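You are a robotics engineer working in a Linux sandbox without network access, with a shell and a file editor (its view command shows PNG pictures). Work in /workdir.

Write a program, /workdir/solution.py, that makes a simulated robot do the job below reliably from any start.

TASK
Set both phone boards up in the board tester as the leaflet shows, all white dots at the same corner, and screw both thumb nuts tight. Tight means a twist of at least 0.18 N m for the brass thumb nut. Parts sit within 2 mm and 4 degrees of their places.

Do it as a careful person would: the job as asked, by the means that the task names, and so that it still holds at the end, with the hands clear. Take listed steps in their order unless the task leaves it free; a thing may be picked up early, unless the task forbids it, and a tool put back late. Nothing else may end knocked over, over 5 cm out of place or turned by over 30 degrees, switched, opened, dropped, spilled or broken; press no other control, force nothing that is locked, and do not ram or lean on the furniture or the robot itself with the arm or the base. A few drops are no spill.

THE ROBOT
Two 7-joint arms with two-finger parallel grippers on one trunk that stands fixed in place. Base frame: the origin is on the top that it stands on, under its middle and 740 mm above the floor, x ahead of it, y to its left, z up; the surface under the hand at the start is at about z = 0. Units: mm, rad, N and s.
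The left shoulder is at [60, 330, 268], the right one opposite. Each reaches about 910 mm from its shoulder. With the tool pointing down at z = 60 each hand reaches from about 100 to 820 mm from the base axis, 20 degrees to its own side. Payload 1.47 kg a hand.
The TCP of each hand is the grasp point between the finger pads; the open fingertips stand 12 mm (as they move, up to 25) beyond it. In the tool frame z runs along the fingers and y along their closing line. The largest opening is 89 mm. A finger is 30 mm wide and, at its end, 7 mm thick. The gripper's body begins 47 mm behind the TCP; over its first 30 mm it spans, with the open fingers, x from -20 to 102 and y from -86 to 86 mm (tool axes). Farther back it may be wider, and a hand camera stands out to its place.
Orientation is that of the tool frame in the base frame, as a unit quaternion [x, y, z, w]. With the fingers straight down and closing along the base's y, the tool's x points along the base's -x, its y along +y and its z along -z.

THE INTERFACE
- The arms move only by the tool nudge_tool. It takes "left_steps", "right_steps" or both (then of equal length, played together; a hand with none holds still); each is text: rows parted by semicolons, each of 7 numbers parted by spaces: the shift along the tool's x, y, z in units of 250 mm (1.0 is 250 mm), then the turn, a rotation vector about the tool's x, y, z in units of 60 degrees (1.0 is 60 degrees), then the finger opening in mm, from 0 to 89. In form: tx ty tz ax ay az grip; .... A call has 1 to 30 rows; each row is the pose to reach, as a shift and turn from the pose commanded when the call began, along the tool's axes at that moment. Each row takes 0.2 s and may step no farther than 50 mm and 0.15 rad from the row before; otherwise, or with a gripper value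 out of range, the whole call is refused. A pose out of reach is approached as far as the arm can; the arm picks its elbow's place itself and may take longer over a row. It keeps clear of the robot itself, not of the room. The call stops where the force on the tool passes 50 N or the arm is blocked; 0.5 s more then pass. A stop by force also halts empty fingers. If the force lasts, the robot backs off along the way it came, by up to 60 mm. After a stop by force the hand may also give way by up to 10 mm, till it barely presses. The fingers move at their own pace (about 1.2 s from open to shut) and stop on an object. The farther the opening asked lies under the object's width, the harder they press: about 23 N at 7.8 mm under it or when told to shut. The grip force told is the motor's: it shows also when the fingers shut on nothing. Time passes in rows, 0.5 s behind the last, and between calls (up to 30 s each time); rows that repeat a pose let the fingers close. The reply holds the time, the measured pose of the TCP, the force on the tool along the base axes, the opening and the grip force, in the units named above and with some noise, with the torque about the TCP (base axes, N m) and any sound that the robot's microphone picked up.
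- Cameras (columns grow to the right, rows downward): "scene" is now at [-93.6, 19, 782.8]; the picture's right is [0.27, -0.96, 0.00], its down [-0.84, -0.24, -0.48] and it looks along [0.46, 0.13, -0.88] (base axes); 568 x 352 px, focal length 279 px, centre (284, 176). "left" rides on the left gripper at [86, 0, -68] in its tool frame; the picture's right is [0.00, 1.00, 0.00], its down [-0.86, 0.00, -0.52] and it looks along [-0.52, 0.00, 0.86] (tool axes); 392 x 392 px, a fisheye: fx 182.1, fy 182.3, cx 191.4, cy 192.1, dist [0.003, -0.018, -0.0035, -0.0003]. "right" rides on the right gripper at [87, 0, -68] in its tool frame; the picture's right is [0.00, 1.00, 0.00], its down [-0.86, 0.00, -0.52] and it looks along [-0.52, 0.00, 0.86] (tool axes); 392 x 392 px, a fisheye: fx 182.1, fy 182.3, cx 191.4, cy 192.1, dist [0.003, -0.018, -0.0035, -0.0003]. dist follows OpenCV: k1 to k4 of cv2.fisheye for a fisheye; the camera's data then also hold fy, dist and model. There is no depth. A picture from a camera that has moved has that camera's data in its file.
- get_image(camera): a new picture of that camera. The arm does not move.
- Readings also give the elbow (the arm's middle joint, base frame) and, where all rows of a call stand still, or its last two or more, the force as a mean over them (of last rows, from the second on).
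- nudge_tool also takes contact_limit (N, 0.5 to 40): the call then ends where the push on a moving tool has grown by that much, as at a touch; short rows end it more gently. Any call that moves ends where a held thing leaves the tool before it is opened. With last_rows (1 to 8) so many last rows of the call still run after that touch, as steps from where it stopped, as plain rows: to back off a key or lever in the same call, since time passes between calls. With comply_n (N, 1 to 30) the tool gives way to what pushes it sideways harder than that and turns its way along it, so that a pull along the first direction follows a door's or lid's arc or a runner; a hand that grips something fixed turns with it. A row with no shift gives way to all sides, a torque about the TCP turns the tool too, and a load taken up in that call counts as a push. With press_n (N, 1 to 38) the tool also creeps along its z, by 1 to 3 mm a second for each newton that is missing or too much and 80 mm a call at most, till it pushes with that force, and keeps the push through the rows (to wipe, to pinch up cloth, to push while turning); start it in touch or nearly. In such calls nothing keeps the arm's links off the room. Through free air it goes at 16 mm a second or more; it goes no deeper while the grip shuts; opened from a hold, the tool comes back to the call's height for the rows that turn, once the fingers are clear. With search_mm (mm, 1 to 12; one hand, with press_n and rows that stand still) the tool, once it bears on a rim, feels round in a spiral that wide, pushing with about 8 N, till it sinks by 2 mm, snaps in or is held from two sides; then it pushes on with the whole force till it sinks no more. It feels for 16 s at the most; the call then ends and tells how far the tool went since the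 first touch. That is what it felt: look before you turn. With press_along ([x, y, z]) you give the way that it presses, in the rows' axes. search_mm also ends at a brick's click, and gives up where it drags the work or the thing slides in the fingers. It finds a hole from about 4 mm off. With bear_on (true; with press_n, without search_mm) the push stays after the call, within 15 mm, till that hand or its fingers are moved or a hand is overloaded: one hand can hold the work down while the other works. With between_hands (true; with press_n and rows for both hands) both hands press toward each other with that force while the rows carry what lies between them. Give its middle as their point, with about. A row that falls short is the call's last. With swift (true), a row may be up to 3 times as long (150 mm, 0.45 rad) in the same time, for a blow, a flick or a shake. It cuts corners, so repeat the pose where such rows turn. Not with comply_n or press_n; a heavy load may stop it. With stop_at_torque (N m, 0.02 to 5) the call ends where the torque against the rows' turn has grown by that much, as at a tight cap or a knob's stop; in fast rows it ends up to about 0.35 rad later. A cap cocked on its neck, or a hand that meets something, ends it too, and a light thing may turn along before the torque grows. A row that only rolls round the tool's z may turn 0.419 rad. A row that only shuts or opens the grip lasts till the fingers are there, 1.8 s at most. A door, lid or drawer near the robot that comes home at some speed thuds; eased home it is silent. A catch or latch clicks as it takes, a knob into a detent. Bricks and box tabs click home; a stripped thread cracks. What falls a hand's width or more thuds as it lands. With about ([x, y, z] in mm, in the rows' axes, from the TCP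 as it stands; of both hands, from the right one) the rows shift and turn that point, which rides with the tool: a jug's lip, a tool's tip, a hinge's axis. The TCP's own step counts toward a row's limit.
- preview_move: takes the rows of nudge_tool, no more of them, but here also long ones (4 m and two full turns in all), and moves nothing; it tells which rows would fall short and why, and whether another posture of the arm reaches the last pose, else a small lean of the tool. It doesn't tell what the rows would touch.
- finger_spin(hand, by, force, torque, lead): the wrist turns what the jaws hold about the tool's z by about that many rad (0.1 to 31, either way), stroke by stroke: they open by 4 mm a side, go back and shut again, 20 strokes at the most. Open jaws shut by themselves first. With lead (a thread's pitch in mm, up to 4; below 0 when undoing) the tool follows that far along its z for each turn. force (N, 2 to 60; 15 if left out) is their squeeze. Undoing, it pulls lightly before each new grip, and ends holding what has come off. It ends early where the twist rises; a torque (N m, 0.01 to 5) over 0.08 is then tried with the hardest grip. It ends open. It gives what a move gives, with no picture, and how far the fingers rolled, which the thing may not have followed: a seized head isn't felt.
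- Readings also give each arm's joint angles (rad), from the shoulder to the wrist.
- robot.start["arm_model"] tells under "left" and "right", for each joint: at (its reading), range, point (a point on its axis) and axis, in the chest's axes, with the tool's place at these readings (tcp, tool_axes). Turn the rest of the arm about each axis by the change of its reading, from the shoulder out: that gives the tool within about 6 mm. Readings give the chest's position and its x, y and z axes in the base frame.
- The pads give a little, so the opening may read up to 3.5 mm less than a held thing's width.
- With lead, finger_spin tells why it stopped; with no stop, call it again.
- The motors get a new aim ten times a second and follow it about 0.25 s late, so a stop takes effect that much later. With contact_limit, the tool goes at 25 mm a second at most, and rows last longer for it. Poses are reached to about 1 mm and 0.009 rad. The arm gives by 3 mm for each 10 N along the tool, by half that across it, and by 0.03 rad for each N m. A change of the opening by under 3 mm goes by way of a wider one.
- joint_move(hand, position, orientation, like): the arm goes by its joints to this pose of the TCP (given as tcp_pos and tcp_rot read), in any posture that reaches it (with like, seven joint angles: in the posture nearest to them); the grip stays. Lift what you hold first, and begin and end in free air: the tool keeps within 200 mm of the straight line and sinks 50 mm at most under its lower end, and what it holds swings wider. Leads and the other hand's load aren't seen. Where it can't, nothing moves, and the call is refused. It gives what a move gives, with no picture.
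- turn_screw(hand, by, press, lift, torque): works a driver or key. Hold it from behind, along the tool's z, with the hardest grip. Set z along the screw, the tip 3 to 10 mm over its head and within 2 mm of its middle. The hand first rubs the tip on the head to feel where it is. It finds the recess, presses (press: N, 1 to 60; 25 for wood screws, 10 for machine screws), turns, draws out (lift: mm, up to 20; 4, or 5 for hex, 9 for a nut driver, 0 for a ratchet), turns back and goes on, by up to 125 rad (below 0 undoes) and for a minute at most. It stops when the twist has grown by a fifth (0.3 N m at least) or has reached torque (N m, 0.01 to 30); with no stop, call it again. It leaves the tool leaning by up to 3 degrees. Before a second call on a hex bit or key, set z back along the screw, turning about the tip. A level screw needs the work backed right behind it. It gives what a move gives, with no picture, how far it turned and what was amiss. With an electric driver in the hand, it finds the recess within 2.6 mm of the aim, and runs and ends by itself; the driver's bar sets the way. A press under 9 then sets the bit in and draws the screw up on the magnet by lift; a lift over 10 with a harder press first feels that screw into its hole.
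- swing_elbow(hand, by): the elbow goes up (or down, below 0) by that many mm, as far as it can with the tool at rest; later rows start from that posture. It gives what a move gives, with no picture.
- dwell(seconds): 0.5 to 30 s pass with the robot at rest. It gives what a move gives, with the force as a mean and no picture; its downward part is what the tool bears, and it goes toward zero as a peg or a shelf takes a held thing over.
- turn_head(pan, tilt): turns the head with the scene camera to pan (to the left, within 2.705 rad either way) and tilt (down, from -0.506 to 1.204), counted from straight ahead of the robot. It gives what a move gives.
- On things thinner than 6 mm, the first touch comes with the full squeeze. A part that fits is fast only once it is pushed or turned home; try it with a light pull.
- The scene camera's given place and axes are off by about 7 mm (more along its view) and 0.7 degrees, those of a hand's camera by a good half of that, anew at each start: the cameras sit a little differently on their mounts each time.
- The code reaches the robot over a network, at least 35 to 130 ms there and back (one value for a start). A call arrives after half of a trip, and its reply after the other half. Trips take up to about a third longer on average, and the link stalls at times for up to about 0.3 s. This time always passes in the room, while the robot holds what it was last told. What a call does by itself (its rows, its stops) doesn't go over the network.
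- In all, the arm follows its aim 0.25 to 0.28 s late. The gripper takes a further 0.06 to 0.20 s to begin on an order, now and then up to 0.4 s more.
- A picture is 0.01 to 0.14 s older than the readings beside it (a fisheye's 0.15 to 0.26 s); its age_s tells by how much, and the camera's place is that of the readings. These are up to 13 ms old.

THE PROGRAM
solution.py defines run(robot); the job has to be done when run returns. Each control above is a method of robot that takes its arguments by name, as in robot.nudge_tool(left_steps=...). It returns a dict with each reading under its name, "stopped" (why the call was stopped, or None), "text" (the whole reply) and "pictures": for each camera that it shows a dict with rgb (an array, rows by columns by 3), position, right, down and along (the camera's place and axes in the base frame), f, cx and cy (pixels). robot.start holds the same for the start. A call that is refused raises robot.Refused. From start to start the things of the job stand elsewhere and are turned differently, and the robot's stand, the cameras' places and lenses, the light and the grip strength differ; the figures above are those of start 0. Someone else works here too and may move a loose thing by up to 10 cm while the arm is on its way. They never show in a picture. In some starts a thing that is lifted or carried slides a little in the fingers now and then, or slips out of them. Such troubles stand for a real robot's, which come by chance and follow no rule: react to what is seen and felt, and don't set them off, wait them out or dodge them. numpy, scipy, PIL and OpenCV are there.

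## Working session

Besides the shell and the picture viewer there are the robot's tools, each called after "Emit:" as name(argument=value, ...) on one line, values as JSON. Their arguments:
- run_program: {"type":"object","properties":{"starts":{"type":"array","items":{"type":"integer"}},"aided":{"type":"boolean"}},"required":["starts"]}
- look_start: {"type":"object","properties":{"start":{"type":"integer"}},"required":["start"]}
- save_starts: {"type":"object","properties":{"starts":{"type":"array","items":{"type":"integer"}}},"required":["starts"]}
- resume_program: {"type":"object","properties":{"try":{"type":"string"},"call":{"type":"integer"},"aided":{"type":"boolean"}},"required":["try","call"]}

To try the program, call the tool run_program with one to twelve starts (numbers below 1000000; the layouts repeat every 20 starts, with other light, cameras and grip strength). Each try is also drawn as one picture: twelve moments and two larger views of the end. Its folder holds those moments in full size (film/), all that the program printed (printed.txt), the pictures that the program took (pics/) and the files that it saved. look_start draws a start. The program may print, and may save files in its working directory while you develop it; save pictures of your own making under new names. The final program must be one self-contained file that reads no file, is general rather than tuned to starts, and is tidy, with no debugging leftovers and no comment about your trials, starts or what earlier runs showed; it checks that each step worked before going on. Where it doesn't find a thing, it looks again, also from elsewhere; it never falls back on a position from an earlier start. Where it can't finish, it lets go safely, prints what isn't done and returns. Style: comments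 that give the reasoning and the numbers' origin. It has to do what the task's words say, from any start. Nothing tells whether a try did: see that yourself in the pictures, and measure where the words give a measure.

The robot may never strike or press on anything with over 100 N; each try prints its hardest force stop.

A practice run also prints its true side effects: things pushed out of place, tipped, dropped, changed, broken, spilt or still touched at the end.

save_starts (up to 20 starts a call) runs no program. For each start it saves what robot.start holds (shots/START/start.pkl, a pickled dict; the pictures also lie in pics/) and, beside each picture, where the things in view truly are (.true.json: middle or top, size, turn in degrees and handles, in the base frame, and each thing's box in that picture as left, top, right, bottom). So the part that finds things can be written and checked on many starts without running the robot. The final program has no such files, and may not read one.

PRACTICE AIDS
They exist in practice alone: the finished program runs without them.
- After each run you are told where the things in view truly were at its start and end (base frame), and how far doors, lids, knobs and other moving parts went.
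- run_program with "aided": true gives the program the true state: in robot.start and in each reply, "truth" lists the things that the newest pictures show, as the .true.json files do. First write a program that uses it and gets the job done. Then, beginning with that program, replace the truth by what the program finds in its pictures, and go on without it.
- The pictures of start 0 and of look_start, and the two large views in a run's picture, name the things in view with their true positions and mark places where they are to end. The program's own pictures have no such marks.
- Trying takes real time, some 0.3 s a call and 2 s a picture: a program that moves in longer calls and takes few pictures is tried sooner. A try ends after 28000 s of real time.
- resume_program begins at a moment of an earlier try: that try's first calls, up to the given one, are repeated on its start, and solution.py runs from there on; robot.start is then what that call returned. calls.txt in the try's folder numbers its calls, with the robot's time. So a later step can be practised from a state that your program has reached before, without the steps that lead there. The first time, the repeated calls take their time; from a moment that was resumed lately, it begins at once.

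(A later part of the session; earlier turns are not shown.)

```bash
cd /workdir && sed -n 1,420p src/d_job.py
```

```text
# ---------------------------------------------------------------------------- grips

LEVELS = (0.0, 9.0, 17.0)       # the mat, a wooden rest, and a riser on that
DEPTH = 6.0                     # the fingertips go so far under a part; a riser leaves them 8
PLAY = 10.0                     # the fingers open so much wider than what they are to take
UPRIGHT = rad(25)               # a nut that is let go leaning less than this falls upright
# A leaning hand clears the table up to these leans; a positive lean raises the camera.
TAKING_LEANS = rad((-20, -10, 0, 15, 30))
SETTING_LEANS = (rad(-20), rad(62))


def grip_pose(tips, yaw, lean, width):
    """The tool's pose with its fingertips at this point."""
    return tool_pose(tips, yaw, (0, lean, 0)) @ pose((0, 0, -fingertip(width)))


def grips(shape, face):
    """For each way to hold a part that lies with this face up: its cost, the tool's pose in
    the face's frame, and whether the next step can be done with it.

    A board goes into its pocket held in the middle, where the walls leave a gap. A part that
    is to be passed to the other hand is held near an end. The other grips are for a part that
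    lies close beside something, or so near an arm's own foot that the wrist has no room."""
    def grip(yaw, x, lean, width):
        tips = (x, 0, 15 * np.sin(lean) - DEPTH)    # a leaning finger's lower corner counts
        return level((0, 0, 0), yaw) @ grip_pose(tips, 0, lean, width)

    is_board = shape in BOARDS
    for yaw in (0, np.pi):
        for x in (0, -19, 19) if is_board else (0, -22, -44, 22, 44):
            for lean in rad((0, 15, 30, 45)):
                if face is shape:
                    serves = x == lean == 0 if is_board else x <= 0
                else:
                    serves = x != 0 and lean == 0
                yield abs(x) / 8 + 11 * lean, grip(yaw, x, lean, shape.width), serves
        for x in (0, -8, 8) if is_board else ():
            yield 2 + abs(x) / 8, grip(yaw + np.pi / 2, x, 0, shape.length), False


def nut_grips(where):
    """(cost, tool pose) for each way to take a nut. The fingertips go 4 mm past its head's
    middle, or 7 if it is upright, which leaves it room to slide on its way to the post.

    A nut that has tipped over is held across the way it leans, so that leaning the hand
    rights it. Its cost is the tilt that will be left once it is set down. It may be held off
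    the fingers' middle, which keeps them off whatever it leans against."""
    def across(yaw, lean, aside=0, depth=4):
        axes = tool_pose((0, 0, 0), yaw, (0, lean, 0))
        tips = apply(where, HEAD_MIDDLE * UP) + apply(axes, (aside, 0, depth))
        tips[2] = max(tips[2], 15 * abs(np.sin(lean)))      # a finger's corner is on the mat
        return grip_pose(tips, yaw, lean, NUT.width)

    tilt, heading = tilt_of(where), np.arctan2(where[1, 2], where[0, 2])
    if tilt < UPRIGHT:
        return [(0, across(yaw, 0, depth=7)) for yaw in rad(np.arange(0, 360, 20))]
    options = []
    for sign, yaw in ((1, heading), (-1, heading + np.pi)):
        for lean in TAKING_LEANS:
            needed = sign * tilt + lean
            left = abs(needed - np.clip(needed, *SETTING_LEANS))
            options += [(8 * left + 2 * abs(lean) + abs(needed) + abs(aside) / 5,
                         across(yaw, lean, aside)) for aside in (0, -9, 9)]
    return options


def stood_up(nut):
    """The upright pose with the nut's head at the same place."""
    return level(apply(nut, HEAD_MIDDLE * UP) - HEAD_MIDDLE * UP, 0)


def viewpoint(arm, tool, where, shape):
    """The hovering pose, turned like this tool pose, that has the camera over the thing:
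    from there its outline is a clean silhouette and the fingers hide little of it."""
    camera = apply(inv(where), (tool @ arm.mount)[:3, 3])[:2]
    limit = np.minimum(shape.outline.max(0), (50, 15))
    shift = where[:3, :2] @ (np.clip(camera, -limit, limit) - camera)
    return at_height(shifted(tool, shift), max(HOVER, tool[2, 3] + 25))


def hull(shape, where, margin=0.0):
    outline = shape.outline * (1 + margin / norm(shape.outline, axis=1, keepdims=True))
    return apply(where, [(x, y, z) for x, y in outline for z in (0, shape.top)])


def span(shape, held):
    """The width that a thing with this pose in the tool frame has between the fingers."""
    return np.ptp(hull(shape, held)[:, 1])


def grounded(views, shape, where):
    """Blur makes a height taken from apparent size err by a millimetre or so. A thing that
    lies flat within 2 mm of a level is taken to lie on it. Returns that pose, or None."""
    for z in LEVELS:
        if abs(where[2, 3] - z) < 2 and tilt_of(where) < 0.03:
            return fit_edges(views, shape, level((*where[:2, 3], z), yaw_of(where)), FLAT).where
    return None


def between_pads(shape, held):
    """A thing's pose in the tool frame once the pads have squared and centred it."""
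    held = held.copy()
    if shape is not NUT:
        across = held[:3, np.argmax(np.abs(held[1, :2]))]
        square = turn_between(across, np.array([0, np.sign(across[1]), 0]))
        held[:3, :3] = pose(turn=square)[:3, :3] @ held[:3, :3]
    return shifted(held, (0, -apply(held, shape.top / 2 * UP)[1], 0))


class Load:
    """What a hand holds. The camera shows a held thing up to 3 mm from where it is, so its
    pose is taken from before the grasp, and the pictures only tell how far it has slid."""

    def __init__(self, shape, held):
        self.shape = shape
        self.held = between_pads(shape, held)   # its pose in the tool frame
        self.seen = self.held                   # the same as the last picture showed it
        self.width = span(shape, self.held)

    def note(self, view):
        """Take note of how it looks when it has just been taken."""
        starts = [view.tool @ shifted(self.held, (x, 0, 0)) for x in (0, -2, 2)]
        fit = best_fit([view], self.shape, starts, JUST_TAKEN)
        if fit.good and close(view.tool @ self.held, fit.where, 5, 0.1):
            self.seen = inv(view.tool) @ fit.where

    def follow(self, view):
        """Follow a slide between the pads; returns the fit."""
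        starts = [shifted(view.tool @ self.seen, -z * UP) for z in (0, 2, 4, 6)]
        fit = best_fit([view], self.shape, starts, IN_HAND)
        if fit.good:
            seen = inv(view.tool) @ fit.where
            self.held = between_pads(self.shape, seen @ inv(self.seen) @ self.held)
            self.seen = seen
        return fit


def fingertips(tool, width):
    """Points spread over the ends of the two open fingers at this pose."""
    return apply(tool, [(x, side * ((width + PLAY) / 2 + y), fingertip(width))
                        for side in (1, -1) for x in (-15, 0, 15) for y in (0, 3.5, 7)])


def clutter(view, tips, floor):
    """The share of these points that would come down on something higher than the floor on
    which the thing lies. Only the mat and the rests' wood have known heights."""
    pixels = view.project(np.c_[tips[:, :2], np.full(len(tips), max(floor, LEVELS[1] / 2))])
    mat, wood = (likeness(view.colours(pixels), name) > 0.4 for name in ("mat", "wood"))
    free = mat | (wood & (np.maximum(tips[:, 2], floor + 4) > LEVELS[1]))
    return np.mean(~free & view.shows(pixels))


def meeting(arm):
    """Where a hand holds a part out to the other: level, the camera on top, over the middle
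    of the bench and so high that a plate hanging from it passes over the posts."""
    return tool_pose((330, 0, 190), -arm.sign * np.pi / 2, (0, np.pi / 2, 0))


# ---------------------------------------------------------------------------- the job

BENCH = (70, 660, -380, 590)    # x and y limits of what the hands can work on
REACH = 700.0                   # from the shoulder, with the fingers down
SUPPORT = {LOCATING: BASE, SIGNAL: LOCATING, PIN: BASE, LOGIC: PIN, PRESSURE: BASE, NUT: BASE}
SETBACKS = 20                   # so many failed attempts in all, and the job is given up
BOUTS = 7                       # a nut needs 40 to 45 rad, and a bout of turning gives 15 to 18
SPIN_TWIST = 1.3                # strokes of 2.6 rad from here keep the wrist in mid-range


class Job:
    def __init__(self, robot):
        self.robot = robot
        self.arms = [Arm(robot, "left"), Arm(robot, "right")]
        self.arm = None         # the one at work; the other is parked
        self.overviews = [arm.view(robot.start["pictures"][arm.side]) for arm in self.arms]
        self.leaflet = None
        self.tester = None      # its pose when it was last seen
        self.tester_lost = False
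        self.close_ups = []     # the views of what is being handled
        self.last_seen = {}     # for each thing's name, where to look first
        self.homes = {}         # for each shape, where it can be put back
        self.load = None
        self.failed = []        # where the fingertips were when a grasp came to nothing
        self.shaken = False     # whether something may have knocked the topmost board askew
        self.stacked = 0        # how many parts of the stack have been seen in place
        self.started = set()    # the posts (by their x) that have a nut on them
        # The turning that is left, as (post, torque). A nut that is tightened alone levers the
        # pressure plate's other end up by 8 mm, so the first is only run halfway down till
        # the second holds that end. Since each loads the other, the second is tried again.
        self.turns = [(-POST_X, None), (POST_X, TIGHT), (-POST_X, TIGHT), (POST_X, ENOUGH)]

    # ------------------------------------------------------------------------ the arms

    def other(self, arm):
        return self.arms[arm is self.arms[0]]

    def choose(self, options, arms=None):
        """Of options(arm), a list of (cost, tool poses), the cheapest that an arm can do. The
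        left arm comes first; the right one serves for what lies beyond its reach."""
        if self.arm:
            self.arm.lift_elbow()
        for arm in arms or self.arms:
            ranked = []
            for cost, poses in options(arm):
                room = min(arm.clearance(item) for item in poses)
                if room < 6 or any(norm(item[:2, 3] - arm.shoulder) > REACH
                                   or apply(item, BODY)[:, 2].min() < 5 for item in poses):
                    continue
                # A wrist near the end of its range drags the elbow down into a cramped posture.
                twist = max(abs(arm.twist(item)) for item in poses)
                turn = abs(arm.twist(poses[0]) - arm.twist(arm.tool))
                cost += max(30 - room, 0) / 4 + 3 * max(twist - 1.9, 0) + turn / 4
                cost += 20 * sum(close(item, bar, 15, 0.4) for item in poses for bar in arm.barred)
                ranked.append((cost, poses))
            if ranked:
                self.other(arm).park()
                self.arm = arm
            for _, poses in sorted(ranked, key=lambda item: item[0]):
                if all(arm.route(item) for item in poses):
                    return poses
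        raise Setback("no hand can get there")

    def look_at(self, shape, where, z=HOVER, turn=None, leans=(0, 20, 40), arms=None):
        """A view of a thing from above, with the wrist turned as near to turn as may be."""
        def options(arm):
            for twist in np.arange(-2.4, 2.5, 0.3):
                wanted = arm.twist(arm.tool) if turn is None else turn * arm.sign
                for lean in rad(leans):
                    tool = tool_pose(where[:3, 3], arm.bearing(where) + twist, (0, lean, 0))
                    yield (3 * abs(twist - wanted) + 6 * lean,
                           [at_height(viewpoint(arm, tool, where, shape), z)])
        station, = self.choose(options, arms)
        self.arm.travel(station)
        return self.arm.look()

    # ------------------------------------------------------------------------ finding

    def locate_leaflet(self):
        score, where = max((find_leaflet(view) for view in self.overviews),
                           key=lambda item: item[0])
        if score < 0.3:
            raise Unfinished("the leaflet was not found, so the hands cannot keep clear of it")
        self.leaflet = where
        for arm in self.arms:
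            arm.leaflet = where

    def allowed(self, places):
        """On the bench, and not where the leaflet's drawings or an arm's foot would show."""
        x, y, _ = np.moveaxis(apply(inv(self.leaflet), places), -1, 0)
        feet = np.min([norm(places[..., :2] - arm.shoulder, axis=-1) for arm in self.arms], axis=0)
        return (~((x > -5) & (np.abs(y) < LEAFLET_HALF + 15 + x)) & (feet > 85)
                & (places[..., 0] > BENCH[0]) & (places[..., 0] < BENCH[1])
                & (places[..., 1] > BENCH[2]) & (places[..., 1] < BENCH[3]))

    def spot(self, view, shape, area, z):
        """Scored sightings in a view, leaving out a nut that is on its post already."""
        if shape is NUT:
            for post in self.started:
                view.hide(hull(NUT, self.tester @ pose((post, 0, NUT.seat)), 6))
        return [item for item in spot(view, shape, area, z, self.allowed) if item[0] > 0.25]

    def survey(self, turn):
        """New overviews of the bench, from four places high over it."""
        self.overviews = []
        for place in ((250, -130), (440, -80), (430, 280), (230, 130)):
            try:
                self.overviews.append(self.look_at(NUT, level((*place, 0), 0), 260, turn,
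                                                   leans=(20, 40), arms=[self.arm or self.arms[0]]))
            except Setback:
                continue

    def sightings(self, shape):
        """Places where a thing may lie, likeliest first. When those are used up, the bench
        is surveyed again, and then once more with the hand turned."""
        if shape.name in self.last_seen:
            yield self.last_seen[shape.name]
        faces = [shape]
        for turn in (None, -0.8, 0.8):
            if turn:
                self.survey(turn)
                faces = [shape, UNDERSIDE[shape]] if shape in BOARDS else faces
            found = [item for view in self.overviews for face in faces
                     for item in self.spot(view, face, BENCH, 20 if face is shape else 5)]
            tried = []
            for _, where in sorted(found, key=lambda item: -item[0]):
                if len(tried) <= len(faces) and all(apart(where, other) > 50 for other in tried):
                    tried.append(where)
                    yield where

    def examine(self, view, shape, near):
        """Measure a thing that is expected near a pose but may have been moved by 100 mm.
        It lies on the mat, on its rest or on the tester. Returns its pose, or None."""
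        x, y, z = near[:3, 3]
        for height in (0,) if shape is BASE else sorted((0, 17, 35), key=lambda h: abs(h - z)):
            found = self.spot(view, shape, (x - 140, x + 140, y - 140, y + 140), height + shape.top)
            for _, rough in sorted(found, key=lambda item: apart(item[1], near)):
                if shape is NUT:
                    return rough
                fit = measure([view], shape, rough)
                if believable(view, shape, fit):
                    where = grounded([view], shape, fit.where)
                    return fit.where if where is None else where
        return None

    def find_tester(self):
        """Returns a view of the tester from high over it, and its pose as that has it."""
        for where in self.sightings(BASE):
            try:
                view = self.look_at(BASE, where, 200, 1.8, (10, 25), self.arm and [self.arm])
            except Setback:
                continue
            where = self.examine(view, BASE, where)
            if where is not None:
                self.tester = self.last_seen[BASE.name] = at_height(where, 0)
                self.tester_lost = False
                return view, where
        raise Missing("the tester was not found")

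    def calibrate(self):
        """Find the camera's true place on the hand from views of the tester from all round."""
        first, where = self.find_tester()
        views = [first] + [self.look_at(BASE, self.tester, HOVER, turn, (10, 25), [self.arm])
                           for turn in (1.8, 0, -1.8)]
        shift, where = camera_shift(views, BASE, where)
        for view in views:
            view.correct(shift)
        fit = fit_edges(views, BASE, where, FLAT, (5, 3, 2, 1.5, 1.5), calibrate=True)
        if fit.quality < 0.84:      # a right fit scores 0.94 and more, a wrong one up to 0.79
            raise Setback("the views of the tester do not agree")
        self.arm.correction = shift @ fit.correction
        self.arm.calibrated = True
        self.tester = self.last_seen[BASE.name] = fit.where

    def measure_stack(self, view, shape):
        """The tester's pose, taken from what this shape is to rest on or be guided by. Also
        tells whether the tester stood where the view was aimed."""
        expected = self.tester
        fit = fit_edges([view], BASE, expected, UNMOVED)
        if not fit.good or fit.quality < 0.75:
            where = self.examine(view, BASE, expected)
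            if where is None:
                self.tester_lost = True
                raise Setback("the tester is not where it was seen")
            fit = fit_edges([view], BASE, where, ANY_HEIGHT)
        self.tester = self.last_seen[BASE.name] = at_height(fit.where, 0)
        if not close(self.tester, expected, 15, 0.15):
            return self.tester, False
        support = SUPPORT[shape]
        if support is not BASE:
            fit = fit_edges([view], support, fit.where @ pose(support.seat * UP), FLAT)
        if not fit.good:
            raise Setback(f"the {support.name} could not be measured")
        return fit.where @ pose(-support.seat * UP), True

    def inspect(self, shape):
        """Look at the tester from above. Returns the view and the tester's pose."""
        def options(arm):
            for yaw in (0, np.pi):
                touch = self.tester @ grip_pose(shape.seat * UP, yaw, 0, 0)
                yield 0, [viewpoint(arm, touch, self.tester, BASE), touch]

        for _ in range(3):
            self.arm.travel(self.choose(options, [self.arm])[0])
            view = self.arm.look()
            stack, steady = self.measure_stack(view, shape)
            if steady:
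                return view, stack
        raise Setback("the tester does not keep its place")

    # ------------------------------------------------------------------------ handling

    def doubt(self, view, shape, where, tool):
        """A cost for fingers that would come down on something, or near where they failed."""
        tips = fingertips(tool, span(shape, inv(tool) @ where))
        failures = sum(max(1 - norm(tips[:, None] - item, axis=2).min(1).max() / 15, 0)
                       for item in self.failed)
        return 30 * clutter(view, tips, hull(shape, where)[:, 2].min()) + 20 * failures

    def take(self, shape, where, tool, slack):
        """Grasp and lift a thing; the fingers may be stopped up to slack short of this pose."""
        arm = self.arm
        width = span(shape, inv(tool) @ where)
        arm.grip(width + PLAY)
        arm.approach(tool, 15)
        self.failed.append(fingertips(tool, width))
        # The fingertips reach farther as they close, and would then press on the ground and
        # drag it along. So they feel for it that much deeper first, and keep just 0.7 mm of
        # it (2 N), to be sure of a board's thin edge.
        lowest = shifted(tool, (fingertip(arm.opening) - fingertip(width)) * UP)
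        short = max(arm.tool[2, 3] - lowest[2, 3] - 0.7, 0) if arm.feel(lowest) else 0
        if short > slack:
            raise Setback(f"the fingers met something on the way to the {shape.name}")
        arm.settle(shifted(tool, short * UP), 0.8)
        arm.grip(width - 8)
        if not arm.holds(width):
            raise Setback(f"the fingers did not close on the {shape.name}")
        self.failed.pop()
        self.load = Load(shape, inv(arm.tool) @ where)
        self.load.note(arm.look())
        for view in self.overviews:
            view.hide(hull(shape, where, 12))
        arm.rise()
        self.check_hold()

    def check_hold(self):
        if not self.arm.holds(self.load.width):
            raise Setback(f"the {self.load.shape.name} slipped out of the fingers")

    def let_go(self):
        self.last_seen[self.load.shape.name] = self.arm.tool @ self.load.held
        self.arm.grip(self.load.width + PLAY)
        self.load = None
        self.arm.rise(max(HOVER, self.arm.tool[2, 3] + 20))
        self.arm.grip(OPEN)

    def aim(self, place):
        """Carry the held thing to the tester and measure both. The tester is seen just as the
        thing was before the grasp, so the camera's errors mostly cancel. Returns the tool
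        pose that sets the thing at this place."""
        arm, load, shape = self.arm, self.load, self.load.shape
```

```bash
cd /workdir && sed -n 420,900p src/d_job.py
```

```text
        arm, load, shape = self.arm, self.load, self.load.shape
        for _ in range(3):
            target = self.tester @ place @ inv(load.held)
            arm.travel(viewpoint(arm, target, self.tester, SUPPORT[shape]))
            view = arm.look()
            self.check_hold()
            fit = load.follow(view)
            if not fit.good:
                raise Setback(f"the {shape.name} is not in the hand as it should be")
            view.hide(hull(shape, fit.where))
            stack, steady = self.measure_stack(view, shape)
            if steady:
                target = stack @ place @ inv(load.held)
                arm.move(line(arm.tool, at_height(target, arm.tool[2, 3])))
                return target
        raise Setback("the tester does not keep its place")

    def free_spots(self, size):
        """(cost, place) for a few patches of bare mat, of about this radius, near the hand."""
        bare = False
        for view in self.overviews + self.close_ups:
            places, image, seen = view.plan(BENCH, 0, 4.0)
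            bare = bare | (seen & (likeness(image, "mat") > 0.3))
        bare = cv2.medianBlur((bare & self.allowed(places)).astype(np.uint8), 3)
        room = cv2.distanceTransform(np.pad(bare, 1), cv2.DIST_L2, 3)[1:-1, 1:-1] * 4.0

        def within(point, distance):
            return np.maximum(distance - norm(places[..., :2] - point, axis=2), 0)

        # The hand reaches about 130 mm sideways at the height of the posts and the leaflet,
        # and its wrist is cramped within 280 mm of the trunk or of a shoulder.
        cramped = [within(point, 280) for point in ((0, 0), *(arm.shoulder for arm in self.arms))]
        cost = (np.maximum(size + 35 - room, 0) + norm(places - self.arm.tool[:3, 3], axis=2) / 25
                + (within(self.tester[:2, 3], 200) + sum(cramped)
                   + np.maximum(apply(inv(self.leaflet), places)[..., 0] + 130, 0)) / 3)
        cost[(room < size + 5) | (within(self.arm.shoulder, REACH - 60) == 0)] = np.inf
        cost += 20 * (within(self.arms[0].shoulder, REACH - 60) == 0)   # it does most of the work
        for _ in range(3):
            cell = np.unravel_index(np.argmin(cost), cost.shape)
            if np.isfinite(cost[cell]):
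                yield cost[cell], places[cell]
            cost[norm(places - places[cell], axis=2) < 80] = np.inf

    def put_back(self):
        """Set the load down where it came from or, failing that, on the bare mat and as nearly
        upright as the hand can lean."""
        arm, load, held = self.arm, self.load, self.load.held
        needed = np.arctan2(held[0, 2], -held[2, 2])
        options = []
        if load.shape in self.homes:
            options += [(-100, [self.homes[load.shape] @ level((0, 0, 0), yaw) @ inv(held)])
                        for yaw in (0, np.pi)]
        for cost, place in self.free_spots(load.shape.length / 2):
            for lean in np.clip(needed, *SETTING_LEANS) * np.array([1, 0.75, 0.5, 0]):
                for yaw in rad(np.arange(0, 360, 20)):
                    tool = tool_pose((0, 0, 0), yaw, (0, lean, 0))
                    corners = hull(load.shape, tool @ held)
                    lowest = min(apply(tool, finger_corners(load.width, 1))[:, 2].min(),
                                 corners[:, 2].min())
                    options.append((cost / 4 + 15 * abs(needed - lean),
                                    [shifted(tool, place - (*corners.mean(0)[:2], lowest))]))
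        tool, = self.choose(lambda _: options, [arm])
        arm.travel(at_height(tool, max(HOVER, tool[2, 3])))
        arm.approach(tool, 12, fall=3)
        self.check_hold()
        arm.feel(shifted(tool, -4 * UP))
        self.let_go()

    def hand_over(self, shape):
        """Turn a part that lay upside down over: the other hand takes it from its other side,
        with 8 mm between its fingers and those that hold it."""
        giver, taker, load = self.arm, self.other(self.arm), self.load
        giver.rise(meeting(giver)[2, 3])
        giver.travel(meeting(giver))
        self.check_hold()
        part = giver.tool @ load.held @ pose(load.shape.top * UP) @ FLIP
        x, _, z = apply(inv(giver.tool), part[:3, 3])
        tool = giver.tool @ pose((38 * np.sign(x), 0, z - DEPTH + fingertip(load.width))) @ FLIP
        try:
            taker.grip(load.width + PLAY)
            taker.travel(tool @ pose(-80 * UP))
            taker.move(line(taker.tool, tool @ pose(-20 * UP), stride=15))
            if not taker.feel(tool):
                taker.settle(tool, 1)
                taker.grip(load.width - 8)
            if not taker.holds(load.width):
                raise Setback(f"the other hand did not get hold of the {shape.name}")
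            self.arm, self.load = taker, Load(shape, inv(taker.tool) @ part)
        finally:
            empty = self.other(self.arm)
            empty.grip(load.width + PLAY)
            empty.play(line(empty.tool, empty.tool @ pose(-80 * UP), stride=15))
            empty.grip(OPEN)
            empty.park()
            self.arm.travel(tool_pose(self.arm.tool[:3, 3], yaw_and_lean(self.arm.tool)[0]))

    def recover(self):
        """Empty the hand and bring it up, whatever went wrong. What has dropped is looked for
        under the hand."""
        arm, load = self.arm, self.load
        if load and not arm.holds(load.width):
            self.last_seen[load.shape.name] = level((*arm.tool[:2, 3], 0), yaw_of(arm.tool))
            self.load, self.shaken = None, True
        if self.load:
            arm.rise()
            self.put_back()
        elif arm:
            arm.grip(arm.gap + 12)
            arm.rise()
            arm.grip(OPEN)

    # ------------------------------------------------------------------------ the stack

    def close_in(self, shape):
        """Find a part and hover over it. Returns the face that is up, its pose, the grip to
        take it with, and whether that serves for the next step."""
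        def options(arm):
            for cost, grip, serves in grips(shape, face):
                take, put = where @ grip, self.tester @ pose(shape.seat * UP) @ grip
                poses = [take, viewpoint(arm, take, where, face)]
                if view:
                    cost += self.doubt(view, face, where, take)
                yield cost + 15, poses
                if serves and face is shape:
                    yield cost, poses + [put, viewpoint(arm, put, self.tester, SUPPORT[shape])]
                elif serves:
                    yield cost, poses + [meeting(arm)]

        for where in self.sightings(shape):
            face, view = shape, None
            try:
                for _ in range(6):
                    take, station, *onward = self.choose(options)
                    if not self.arm.calibrated:
                        self.calibrate()
                        view = None
                    elif view and close(self.arm.tool, station, 25, 0.25):
                        grip = inv(where) @ take
                        return face, self.second_look(view, face, where, take), grip, bool(onward)
                    else:
                        self.arm.travel(station)
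                        view = self.arm.look()
                        face, where = self.examine_part(view, shape, where)
            except Setback:
                continue
        raise Missing(f"the {shape.name} was not found within reach")

    def examine_part(self, view, shape, near):
        for face in (shape, UNDERSIDE[shape]):
            where = self.examine(view, face, near)
            if where is not None:
                self.close_ups = [view]
                self.last_seen[shape.name] = where
                return face, where
        raise Setback(f"the {shape.name} is not where it was seen")

    def second_look(self, view, face, where, tool):
        """One view may be 5 mm and 15 degrees out for a part that lies on no known level."""
        if grounded([view], face, where) is not None:
            return where
        self.arm.move(line(self.arm.tool, at_height(tool, self.arm.tool[2, 3])))
        views = [view, self.arm.look()]
        fit = measure(views, face, where)
        if not believable(view, face, fit):
            return where
        flat = grounded(views, face, fit.where)
        return fit.where if flat is None else flat

    def put_board(self, shape):
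        """The fingertips land on the plate, or on the pocket's 3 mm walls, with the board
        just over the pocket; let go there, it slips in between the walls."""
        arm = self.arm
        target = self.aim(pose(shape.seat * UP))
        landing = at_height(target, max(target[2, 3], shape.seat + fingertip(shape.width)))
        arm.approach(landing, 6.5)
        arm.feel(shifted(landing, -1 * UP))
        if arm.tool[2, 3] > landing[2, 3] + 5:
            raise Setback(f"the {shape.name} met something over its pocket")
        arm.settle(at_height(target, arm.tool[2, 3]), 0.5)
        self.let_go()

    def put_plate(self, shape):
        """The holes catch the posts' pointed ends within 1 mm. That is about as well as the
        arm can be aimed, so a plate that lands on the ends (17 mm and more over its seat) is
        pressed on, or else felt home. The fingertips land before it does, and it slides down
        the rest of the way."""
        arm = self.arm
        target = self.aim(pose(shape.seat * UP))
        arm.approach(target, POST_TOP + 2 - shape.seat)
        for search in (None, 0, 3, 4, 0):
            on_ends = (arm.tool @ self.load.held)[2, 3] > THREAD_TOP
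            if search is not None:
                arm.press(search if on_ends else 0)
            arm.feel(at_height(arm.tool, target[2, 3] - 3))
            self.check_hold()
            if arm.tool[2, 3] < target[2, 3] + DEPTH + 5:
                return self.let_go()
        raise Setback(f"the {shape.name} does not go onto the posts")

    def sits(self, shape):
        """Tell whether a part lies in its place; coax a board that lies just beside it."""
        for _ in range(4):
            view, stack = self.inspect(shape)
            seat = stack @ pose(shape.seat * UP)
            fit = fit_edges([view], shape, seat, FLAT if shape in BOARDS else ANY_HEIGHT)
            near = (believable(view, shape, fit) and abs(fit.where[2, 3] - seat[2, 3]) < 5
                    and close(at_height(fit.where, seat[2, 3]), seat, 2, rad(2.5)))
            if shape not in BOARDS:     # the posts leave a plate no other place so near
                return near and dot_contrast(view, shape, fit.where) > 0.08
            where = fit.where if near else self.examine(view, shape, seat)
            if where is None or apart(where, seat) > 25 or abs(yaw_of(inv(seat) @ where)) > rad(20):
                return False
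            if self.press_home(shape, where, seat):
                return True
        return False

    def press_home(self, shape, where, seat):
        """Touch a board with the shut fingertips and tell whether it lies in its pocket; on a
        wall it stands 2.5 mm higher. From there it is slid on, as the fingertips grip it better
        than the plate does. They go 4 mm farther than needed, since up to 3.5 are lost in the
        give of arm and pads, and the far wall stops it."""
        arm = self.arm
        turn = np.pi * (where[:3, 0] @ arm.tool[:3, 0] < 0)
        start, end = (grip_pose((*item[:2, 3], shape.seat + CHIP_TOP), yaw_of(item) + turn, 0, 0)
                      for item in (where, seat))
        arm.grip(4)
        arm.move(line(arm.tool, at_height(start, arm.tool[2, 3])))
        arm.approach(start, 9, fall=3)
        touched = arm.feel(shifted(start, -3 * UP))
        home = touched and abs(arm.tool[2, 3] - start[2, 3]) < 1.3
        if touched and not home:
            way = (end[:3, 3] - start[:3, 3]) / (apart(end, start) + 1e-6)
            end = at_height(shifted(end, 4 * way), arm.tool[2, 3])
            arm.play([arm.tool] * 3 + line(arm.tool, end, stride=0.5) + [end], press_n=3)
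        arm.rise()
        arm.grip(OPEN)
        return home

    def stack_next(self):
        shape = STACK[self.stacked]
        face, where, grip, serves = self.close_in(shape)
        on_tester = apart(where, self.tester) < 60 and where[2, 3] > BASE_TOP - 5
        if on_tester and face is shape:
            if self.sits(shape):
                self.stacked += 1
                return
            face, where, grip, serves = self.close_in(shape)
        # A plate that has dropped, or stands off its seat, may have a board askew under it.
        covers_board = shape in (PIN, PRESSURE)
        shaken, self.shaken = self.shaken, on_tester
        if covers_board and shaken and not on_tester:
            self.stacked -= 1
            return
        # It is no help to put a part back where it can only be taken awkwardly.
        if serves and abs(grip[0, 3]) < 1 and not on_tester:
            self.homes.setdefault(shape, where)
        elif shape in self.homes and apart(where, self.homes[shape]) < 20:
            del self.homes[shape]
        self.take(face, where, where @ grip, DEPTH + max(face.top - 3, 2))
        if not serves or (covers_board and on_tester):
            raise Setback(f"the {shape.name} has to be set down and taken anew")
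        if face is not shape:
            self.hand_over(shape)
            raise Setback(f"the {shape.name} lay upside down")
        if shape in BOARDS:
            self.put_board(shape)
        else:
            self.put_plate(shape)
        if not self.sits(shape):
            raise Setback(f"the {shape.name} is not in its place")
        self.stacked, self.shaken = self.stacked + 1, False

    # ------------------------------------------------------------------------ the nuts

    def measure_nut(self, near):
        """A loose nut's pose, from one view from above and one from the side."""
        near = stood_up(near)
        for _ in range(4):
            above = self.look_at(NUT, near, leans=(0, 20))
            if not self.arm.calibrated:
                self.calibrate()
                continue
            near, before = self.examine(above, NUT, near), near
            if near is None:
                raise Setback("the thumb nut is not where it was seen")
            if apart(near, before) < 20:
                break
        else:
            raise Setback("the thumb nut does not keep its place")
        yaw = yaw_and_lean(above.tool)[0]
        self.arm.travel(*self.choose(lambda arm: [
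            (abs(turn), [tool_pose((*near[:2, 3], HOVER - 10), yaw + turn)])
            for turn in np.arange(-3, 3.1, 0.5)], [self.arm]))
        views = self.close_ups = [above, self.arm.look()]
        where, misfit = fit_nut(views, apply(near, HEAD_MIDDLE * UP))
        # Its silhouette hardly tells which way up a nut stands, but its edges do. Those of a nut
        # on its head score 0.76 and more if it is, and else under 0.6.
        fit = fit_edges(views, NUT_ON_HEAD, shifted(stood_up(where), 3 * UP), ANY_HEIGHT)
        if fit.quality > 0.68:
            return fit.where @ pose(NUT_HEIGHT * UP) @ FLIP
        fit = fit_edges(views, NUT, stood_up(where), ANY_HEIGHT)
        if fit.quality > 0.75:
            flat = grounded(views, NUT, fit.where)
            return fit.where if flat is None else flat
        if misfit > 0.08:
            raise Setback("the two views of the thumb nut do not agree")
        return stood_up(where) if tilt_of(where) < UPRIGHT else where

    def fetch_nut(self):
        """Take a loose nut. Returns False if it had tipped over and has been stood up."""
        for near in self.sightings(NUT):
            try:
                where = self.measure_nut(near)
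                tool, = self.choose(lambda arm: [
                    (cost + self.doubt(self.close_ups[0], NUT, where, tool) / 3, [tool])
                    for cost, tool in nut_grips(where)], [self.arm])
                break
            except Setback:
                continue
        else:
            raise Missing("no loose thumb nut was found within reach")
        upright = tilt_of(where) < UPRIGHT
        self.homes.pop(NUT, None)
        if upright:
            where = self.homes[NUT] = level(where[:3, 3], yaw_of(tool))
        self.last_seen[NUT.name] = where
        self.arm.travel(at_height(tool, HOVER - 10))
        self.take(NUT, where, tool, 6.5 if upright else 3.5)
        if not upright:
            self.put_back()
        return upright

    def over_post(self, post):
        """A nut's place on a post, turned so that a hand that holds it can begin a stroke."""
        def options(arm):
            for twist in np.arange(-2.4, 2.5, 0.3):
                yaw = arm.bearing(seat) + twist
                tool = grip_pose(apply(seat, (HUB_HEIGHT + 2) * UP), yaw, 0, NUT.width)
                yield (3 * abs(twist - SPIN_TWIST),
                       [tool, viewpoint(arm, tool, self.tester, BASE)])

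        seat = self.tester @ pose((post, 0, NUT.seat))
        tool, _ = self.choose(options, [self.arm])
        return level((post, 0, NUT.seat), yaw_of(inv(self.tester) @ tool))

    def put_nut(self, post):
        """A nut that has found the post's end sinks to where the thread begins. Feeling round
        with one that is on already would drag the tester along, so it is first just pressed."""
        arm = self.arm
        target = self.aim(self.over_post(post))
        arm.approach(target, POST_TOP + 2 - NUT.seat)
        for search in (0, 3, 3):
            arm.feel(at_height(arm.tool, target[2, 3]))
            if (arm.tool @ self.load.held)[2, 3] > POST_TOP + 3:
                raise Setback("the thumb nut was stopped over its post")
            arm.press(search)
            self.check_hold()
            if (arm.tool @ self.load.held)[2, 3] < THREAD_TOP + 2.5:
                self.load = None
                self.started.add(post)
                del self.last_seen[NUT.name]
                return
        raise Setback("the thumb nut does not go onto its post")

    def inspect_nut(self, post):
        """Look at a nut on its post from above and, with the hand over it, from the side.
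        Returns how far it stands over its seat, and the tool's pose for turning it."""
        arm = self.arm
        grip = self.over_post(post) @ grip_pose((0, 0, HUB_HEIGHT + 2), 0, 0, NUT.width)
        arm.rise()
        arm.grip(OPEN)
        for _ in range(3):
            arm.travel(viewpoint(arm, self.tester @ grip, self.tester, BASE))
            view = arm.look()
            stack, steady = self.measure_stack(view, NUT)
            if steady:
                break
        else:
            raise Setback("the tester does not keep its place")
        arm.move(line(arm.tool, at_height(stack @ grip, arm.tool[2, 3])))
        seats = [self.tester @ pose((post, 0, NUT.seat + z)) for z in (0, 3, 6)]
        fit = best_fit([view, arm.look()], NUT, seats, ANY_HEIGHT)
        if fit.quality < 0.55 or apart(fit.where, seats[0]) > 4:
            self.started.discard(post)
            raise Setback("the thumb nut is not on its post")
        return fit.where[2, 3] - NUT.seat, self.tester @ grip

    def reach_for_nut(self, tool):
        """Bring the open fingers round a nut that is on its post."""
        arm = self.arm
        arm.grip(NUT.width + 12)
        arm.approach(tool)
        if arm.tool[2, 3] > tool[2, 3] + 3:
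            raise Setback("the fingers met something on the way to the thumb nut")
        arm.settle(tool, 0.8)

    def turn_next(self):
        """The hand sinks a little too fast as it turns, so it is set anew for each bout. The
        heights seen are from 0.8 mm too small to 2.2 too great."""
        post, torque = self.turns[0]
        if post in self.started:
            height, tool = self.inspect_nut(post)
            self.reach_for_nut(tool)
        elif any(self.fetch_nut() for _ in range(5)):
            height = THREAD_TOP - NUT.seat
            self.put_nut(post)
        else:
            raise Setback("the thumb nut does not stay upright")
        for _ in range(BOUTS):
            halfway = 2 * np.pi * max(height - 3, 0.2) / THREAD_PITCH
            tight = self.arm.spin(31 if torque else min(halfway, 31), torque or TIGHT)
            before, (height, tool) = height, self.inspect_nut(post)
            if (tight and height < 4) if torque else height < 4.6:
                self.turns.pop(0)
                return
            if torque and before - 1.2 < height < 4:
                torque = ENOUGH     # it hardly sinks any more, so the fingers slip on it
            self.reach_for_nut(tool)
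            if tight:
                self.arm.spin(-2 * np.pi, TIGHT)
                raise Setback("the thumb nut jams before it is down")
        raise Setback("the thumb nut does not come tight")

    # ------------------------------------------------------------------------ the whole

    def step(self):
        """Do the next thing that is to be done."""
        if self.leaflet is None:
            self.locate_leaflet()
        elif not (self.arm and self.arm.calibrated):
            self.calibrate()
        elif self.tester_lost:
            self.find_tester()
        elif self.arm.wound:
            self.arm.park()
        elif self.stacked < len(STACK):
            self.stack_next()
        else:
            self.turn_next()

    def work(self):
        setbacks, trouble = 0, False
        while self.turns:
            try:
                if trouble:
                    self.recover()
                trouble = False
                self.step()
            except (Setback, Missing, self.robot.Refused) as reason:
                setbacks += SETBACKS / 3 if isinstance(reason, Missing) else 1
                trouble = True
                if setbacks >= SETBACKS:
                    raise Unfinished(f"too many attempts failed, the last as {reason}") from reason
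                print(f"Trying again: {reason}")

    def stand_clear(self):
        """Leave the hand empty and high over the work."""
        try:
            self.recover()
        except (Setback, self.robot.Refused):
            # What cannot be taken back to its place is set down right under the hand.
            self.arm.feel(at_height(self.arm.tool, 0))
            self.arm.grip(self.arm.gap + 12)
        if self.arm:
            self.arm.play(line(self.arm.tool, at_height(self.arm.tool, 220), stride=20))

    def left_to_do(self):
        parts = [f"the {shape.name} is not in place" for shape in STACK[self.stacked:]]
        loose = len({post for post, _ in self.turns})
        return "; ".join([*parts, f"{loose} of the thumb nuts may not be tight"])


def run(robot):
    job = Job(robot)
    try:
        job.work()
        print("Both boards are set up in the tester and both thumb nuts are tight.")
    except Unfinished as reason:
        print(f"Not finished, as {reason}. Not done: {job.left_to_do()}.")
    finally:
        job.stand_clear()
```

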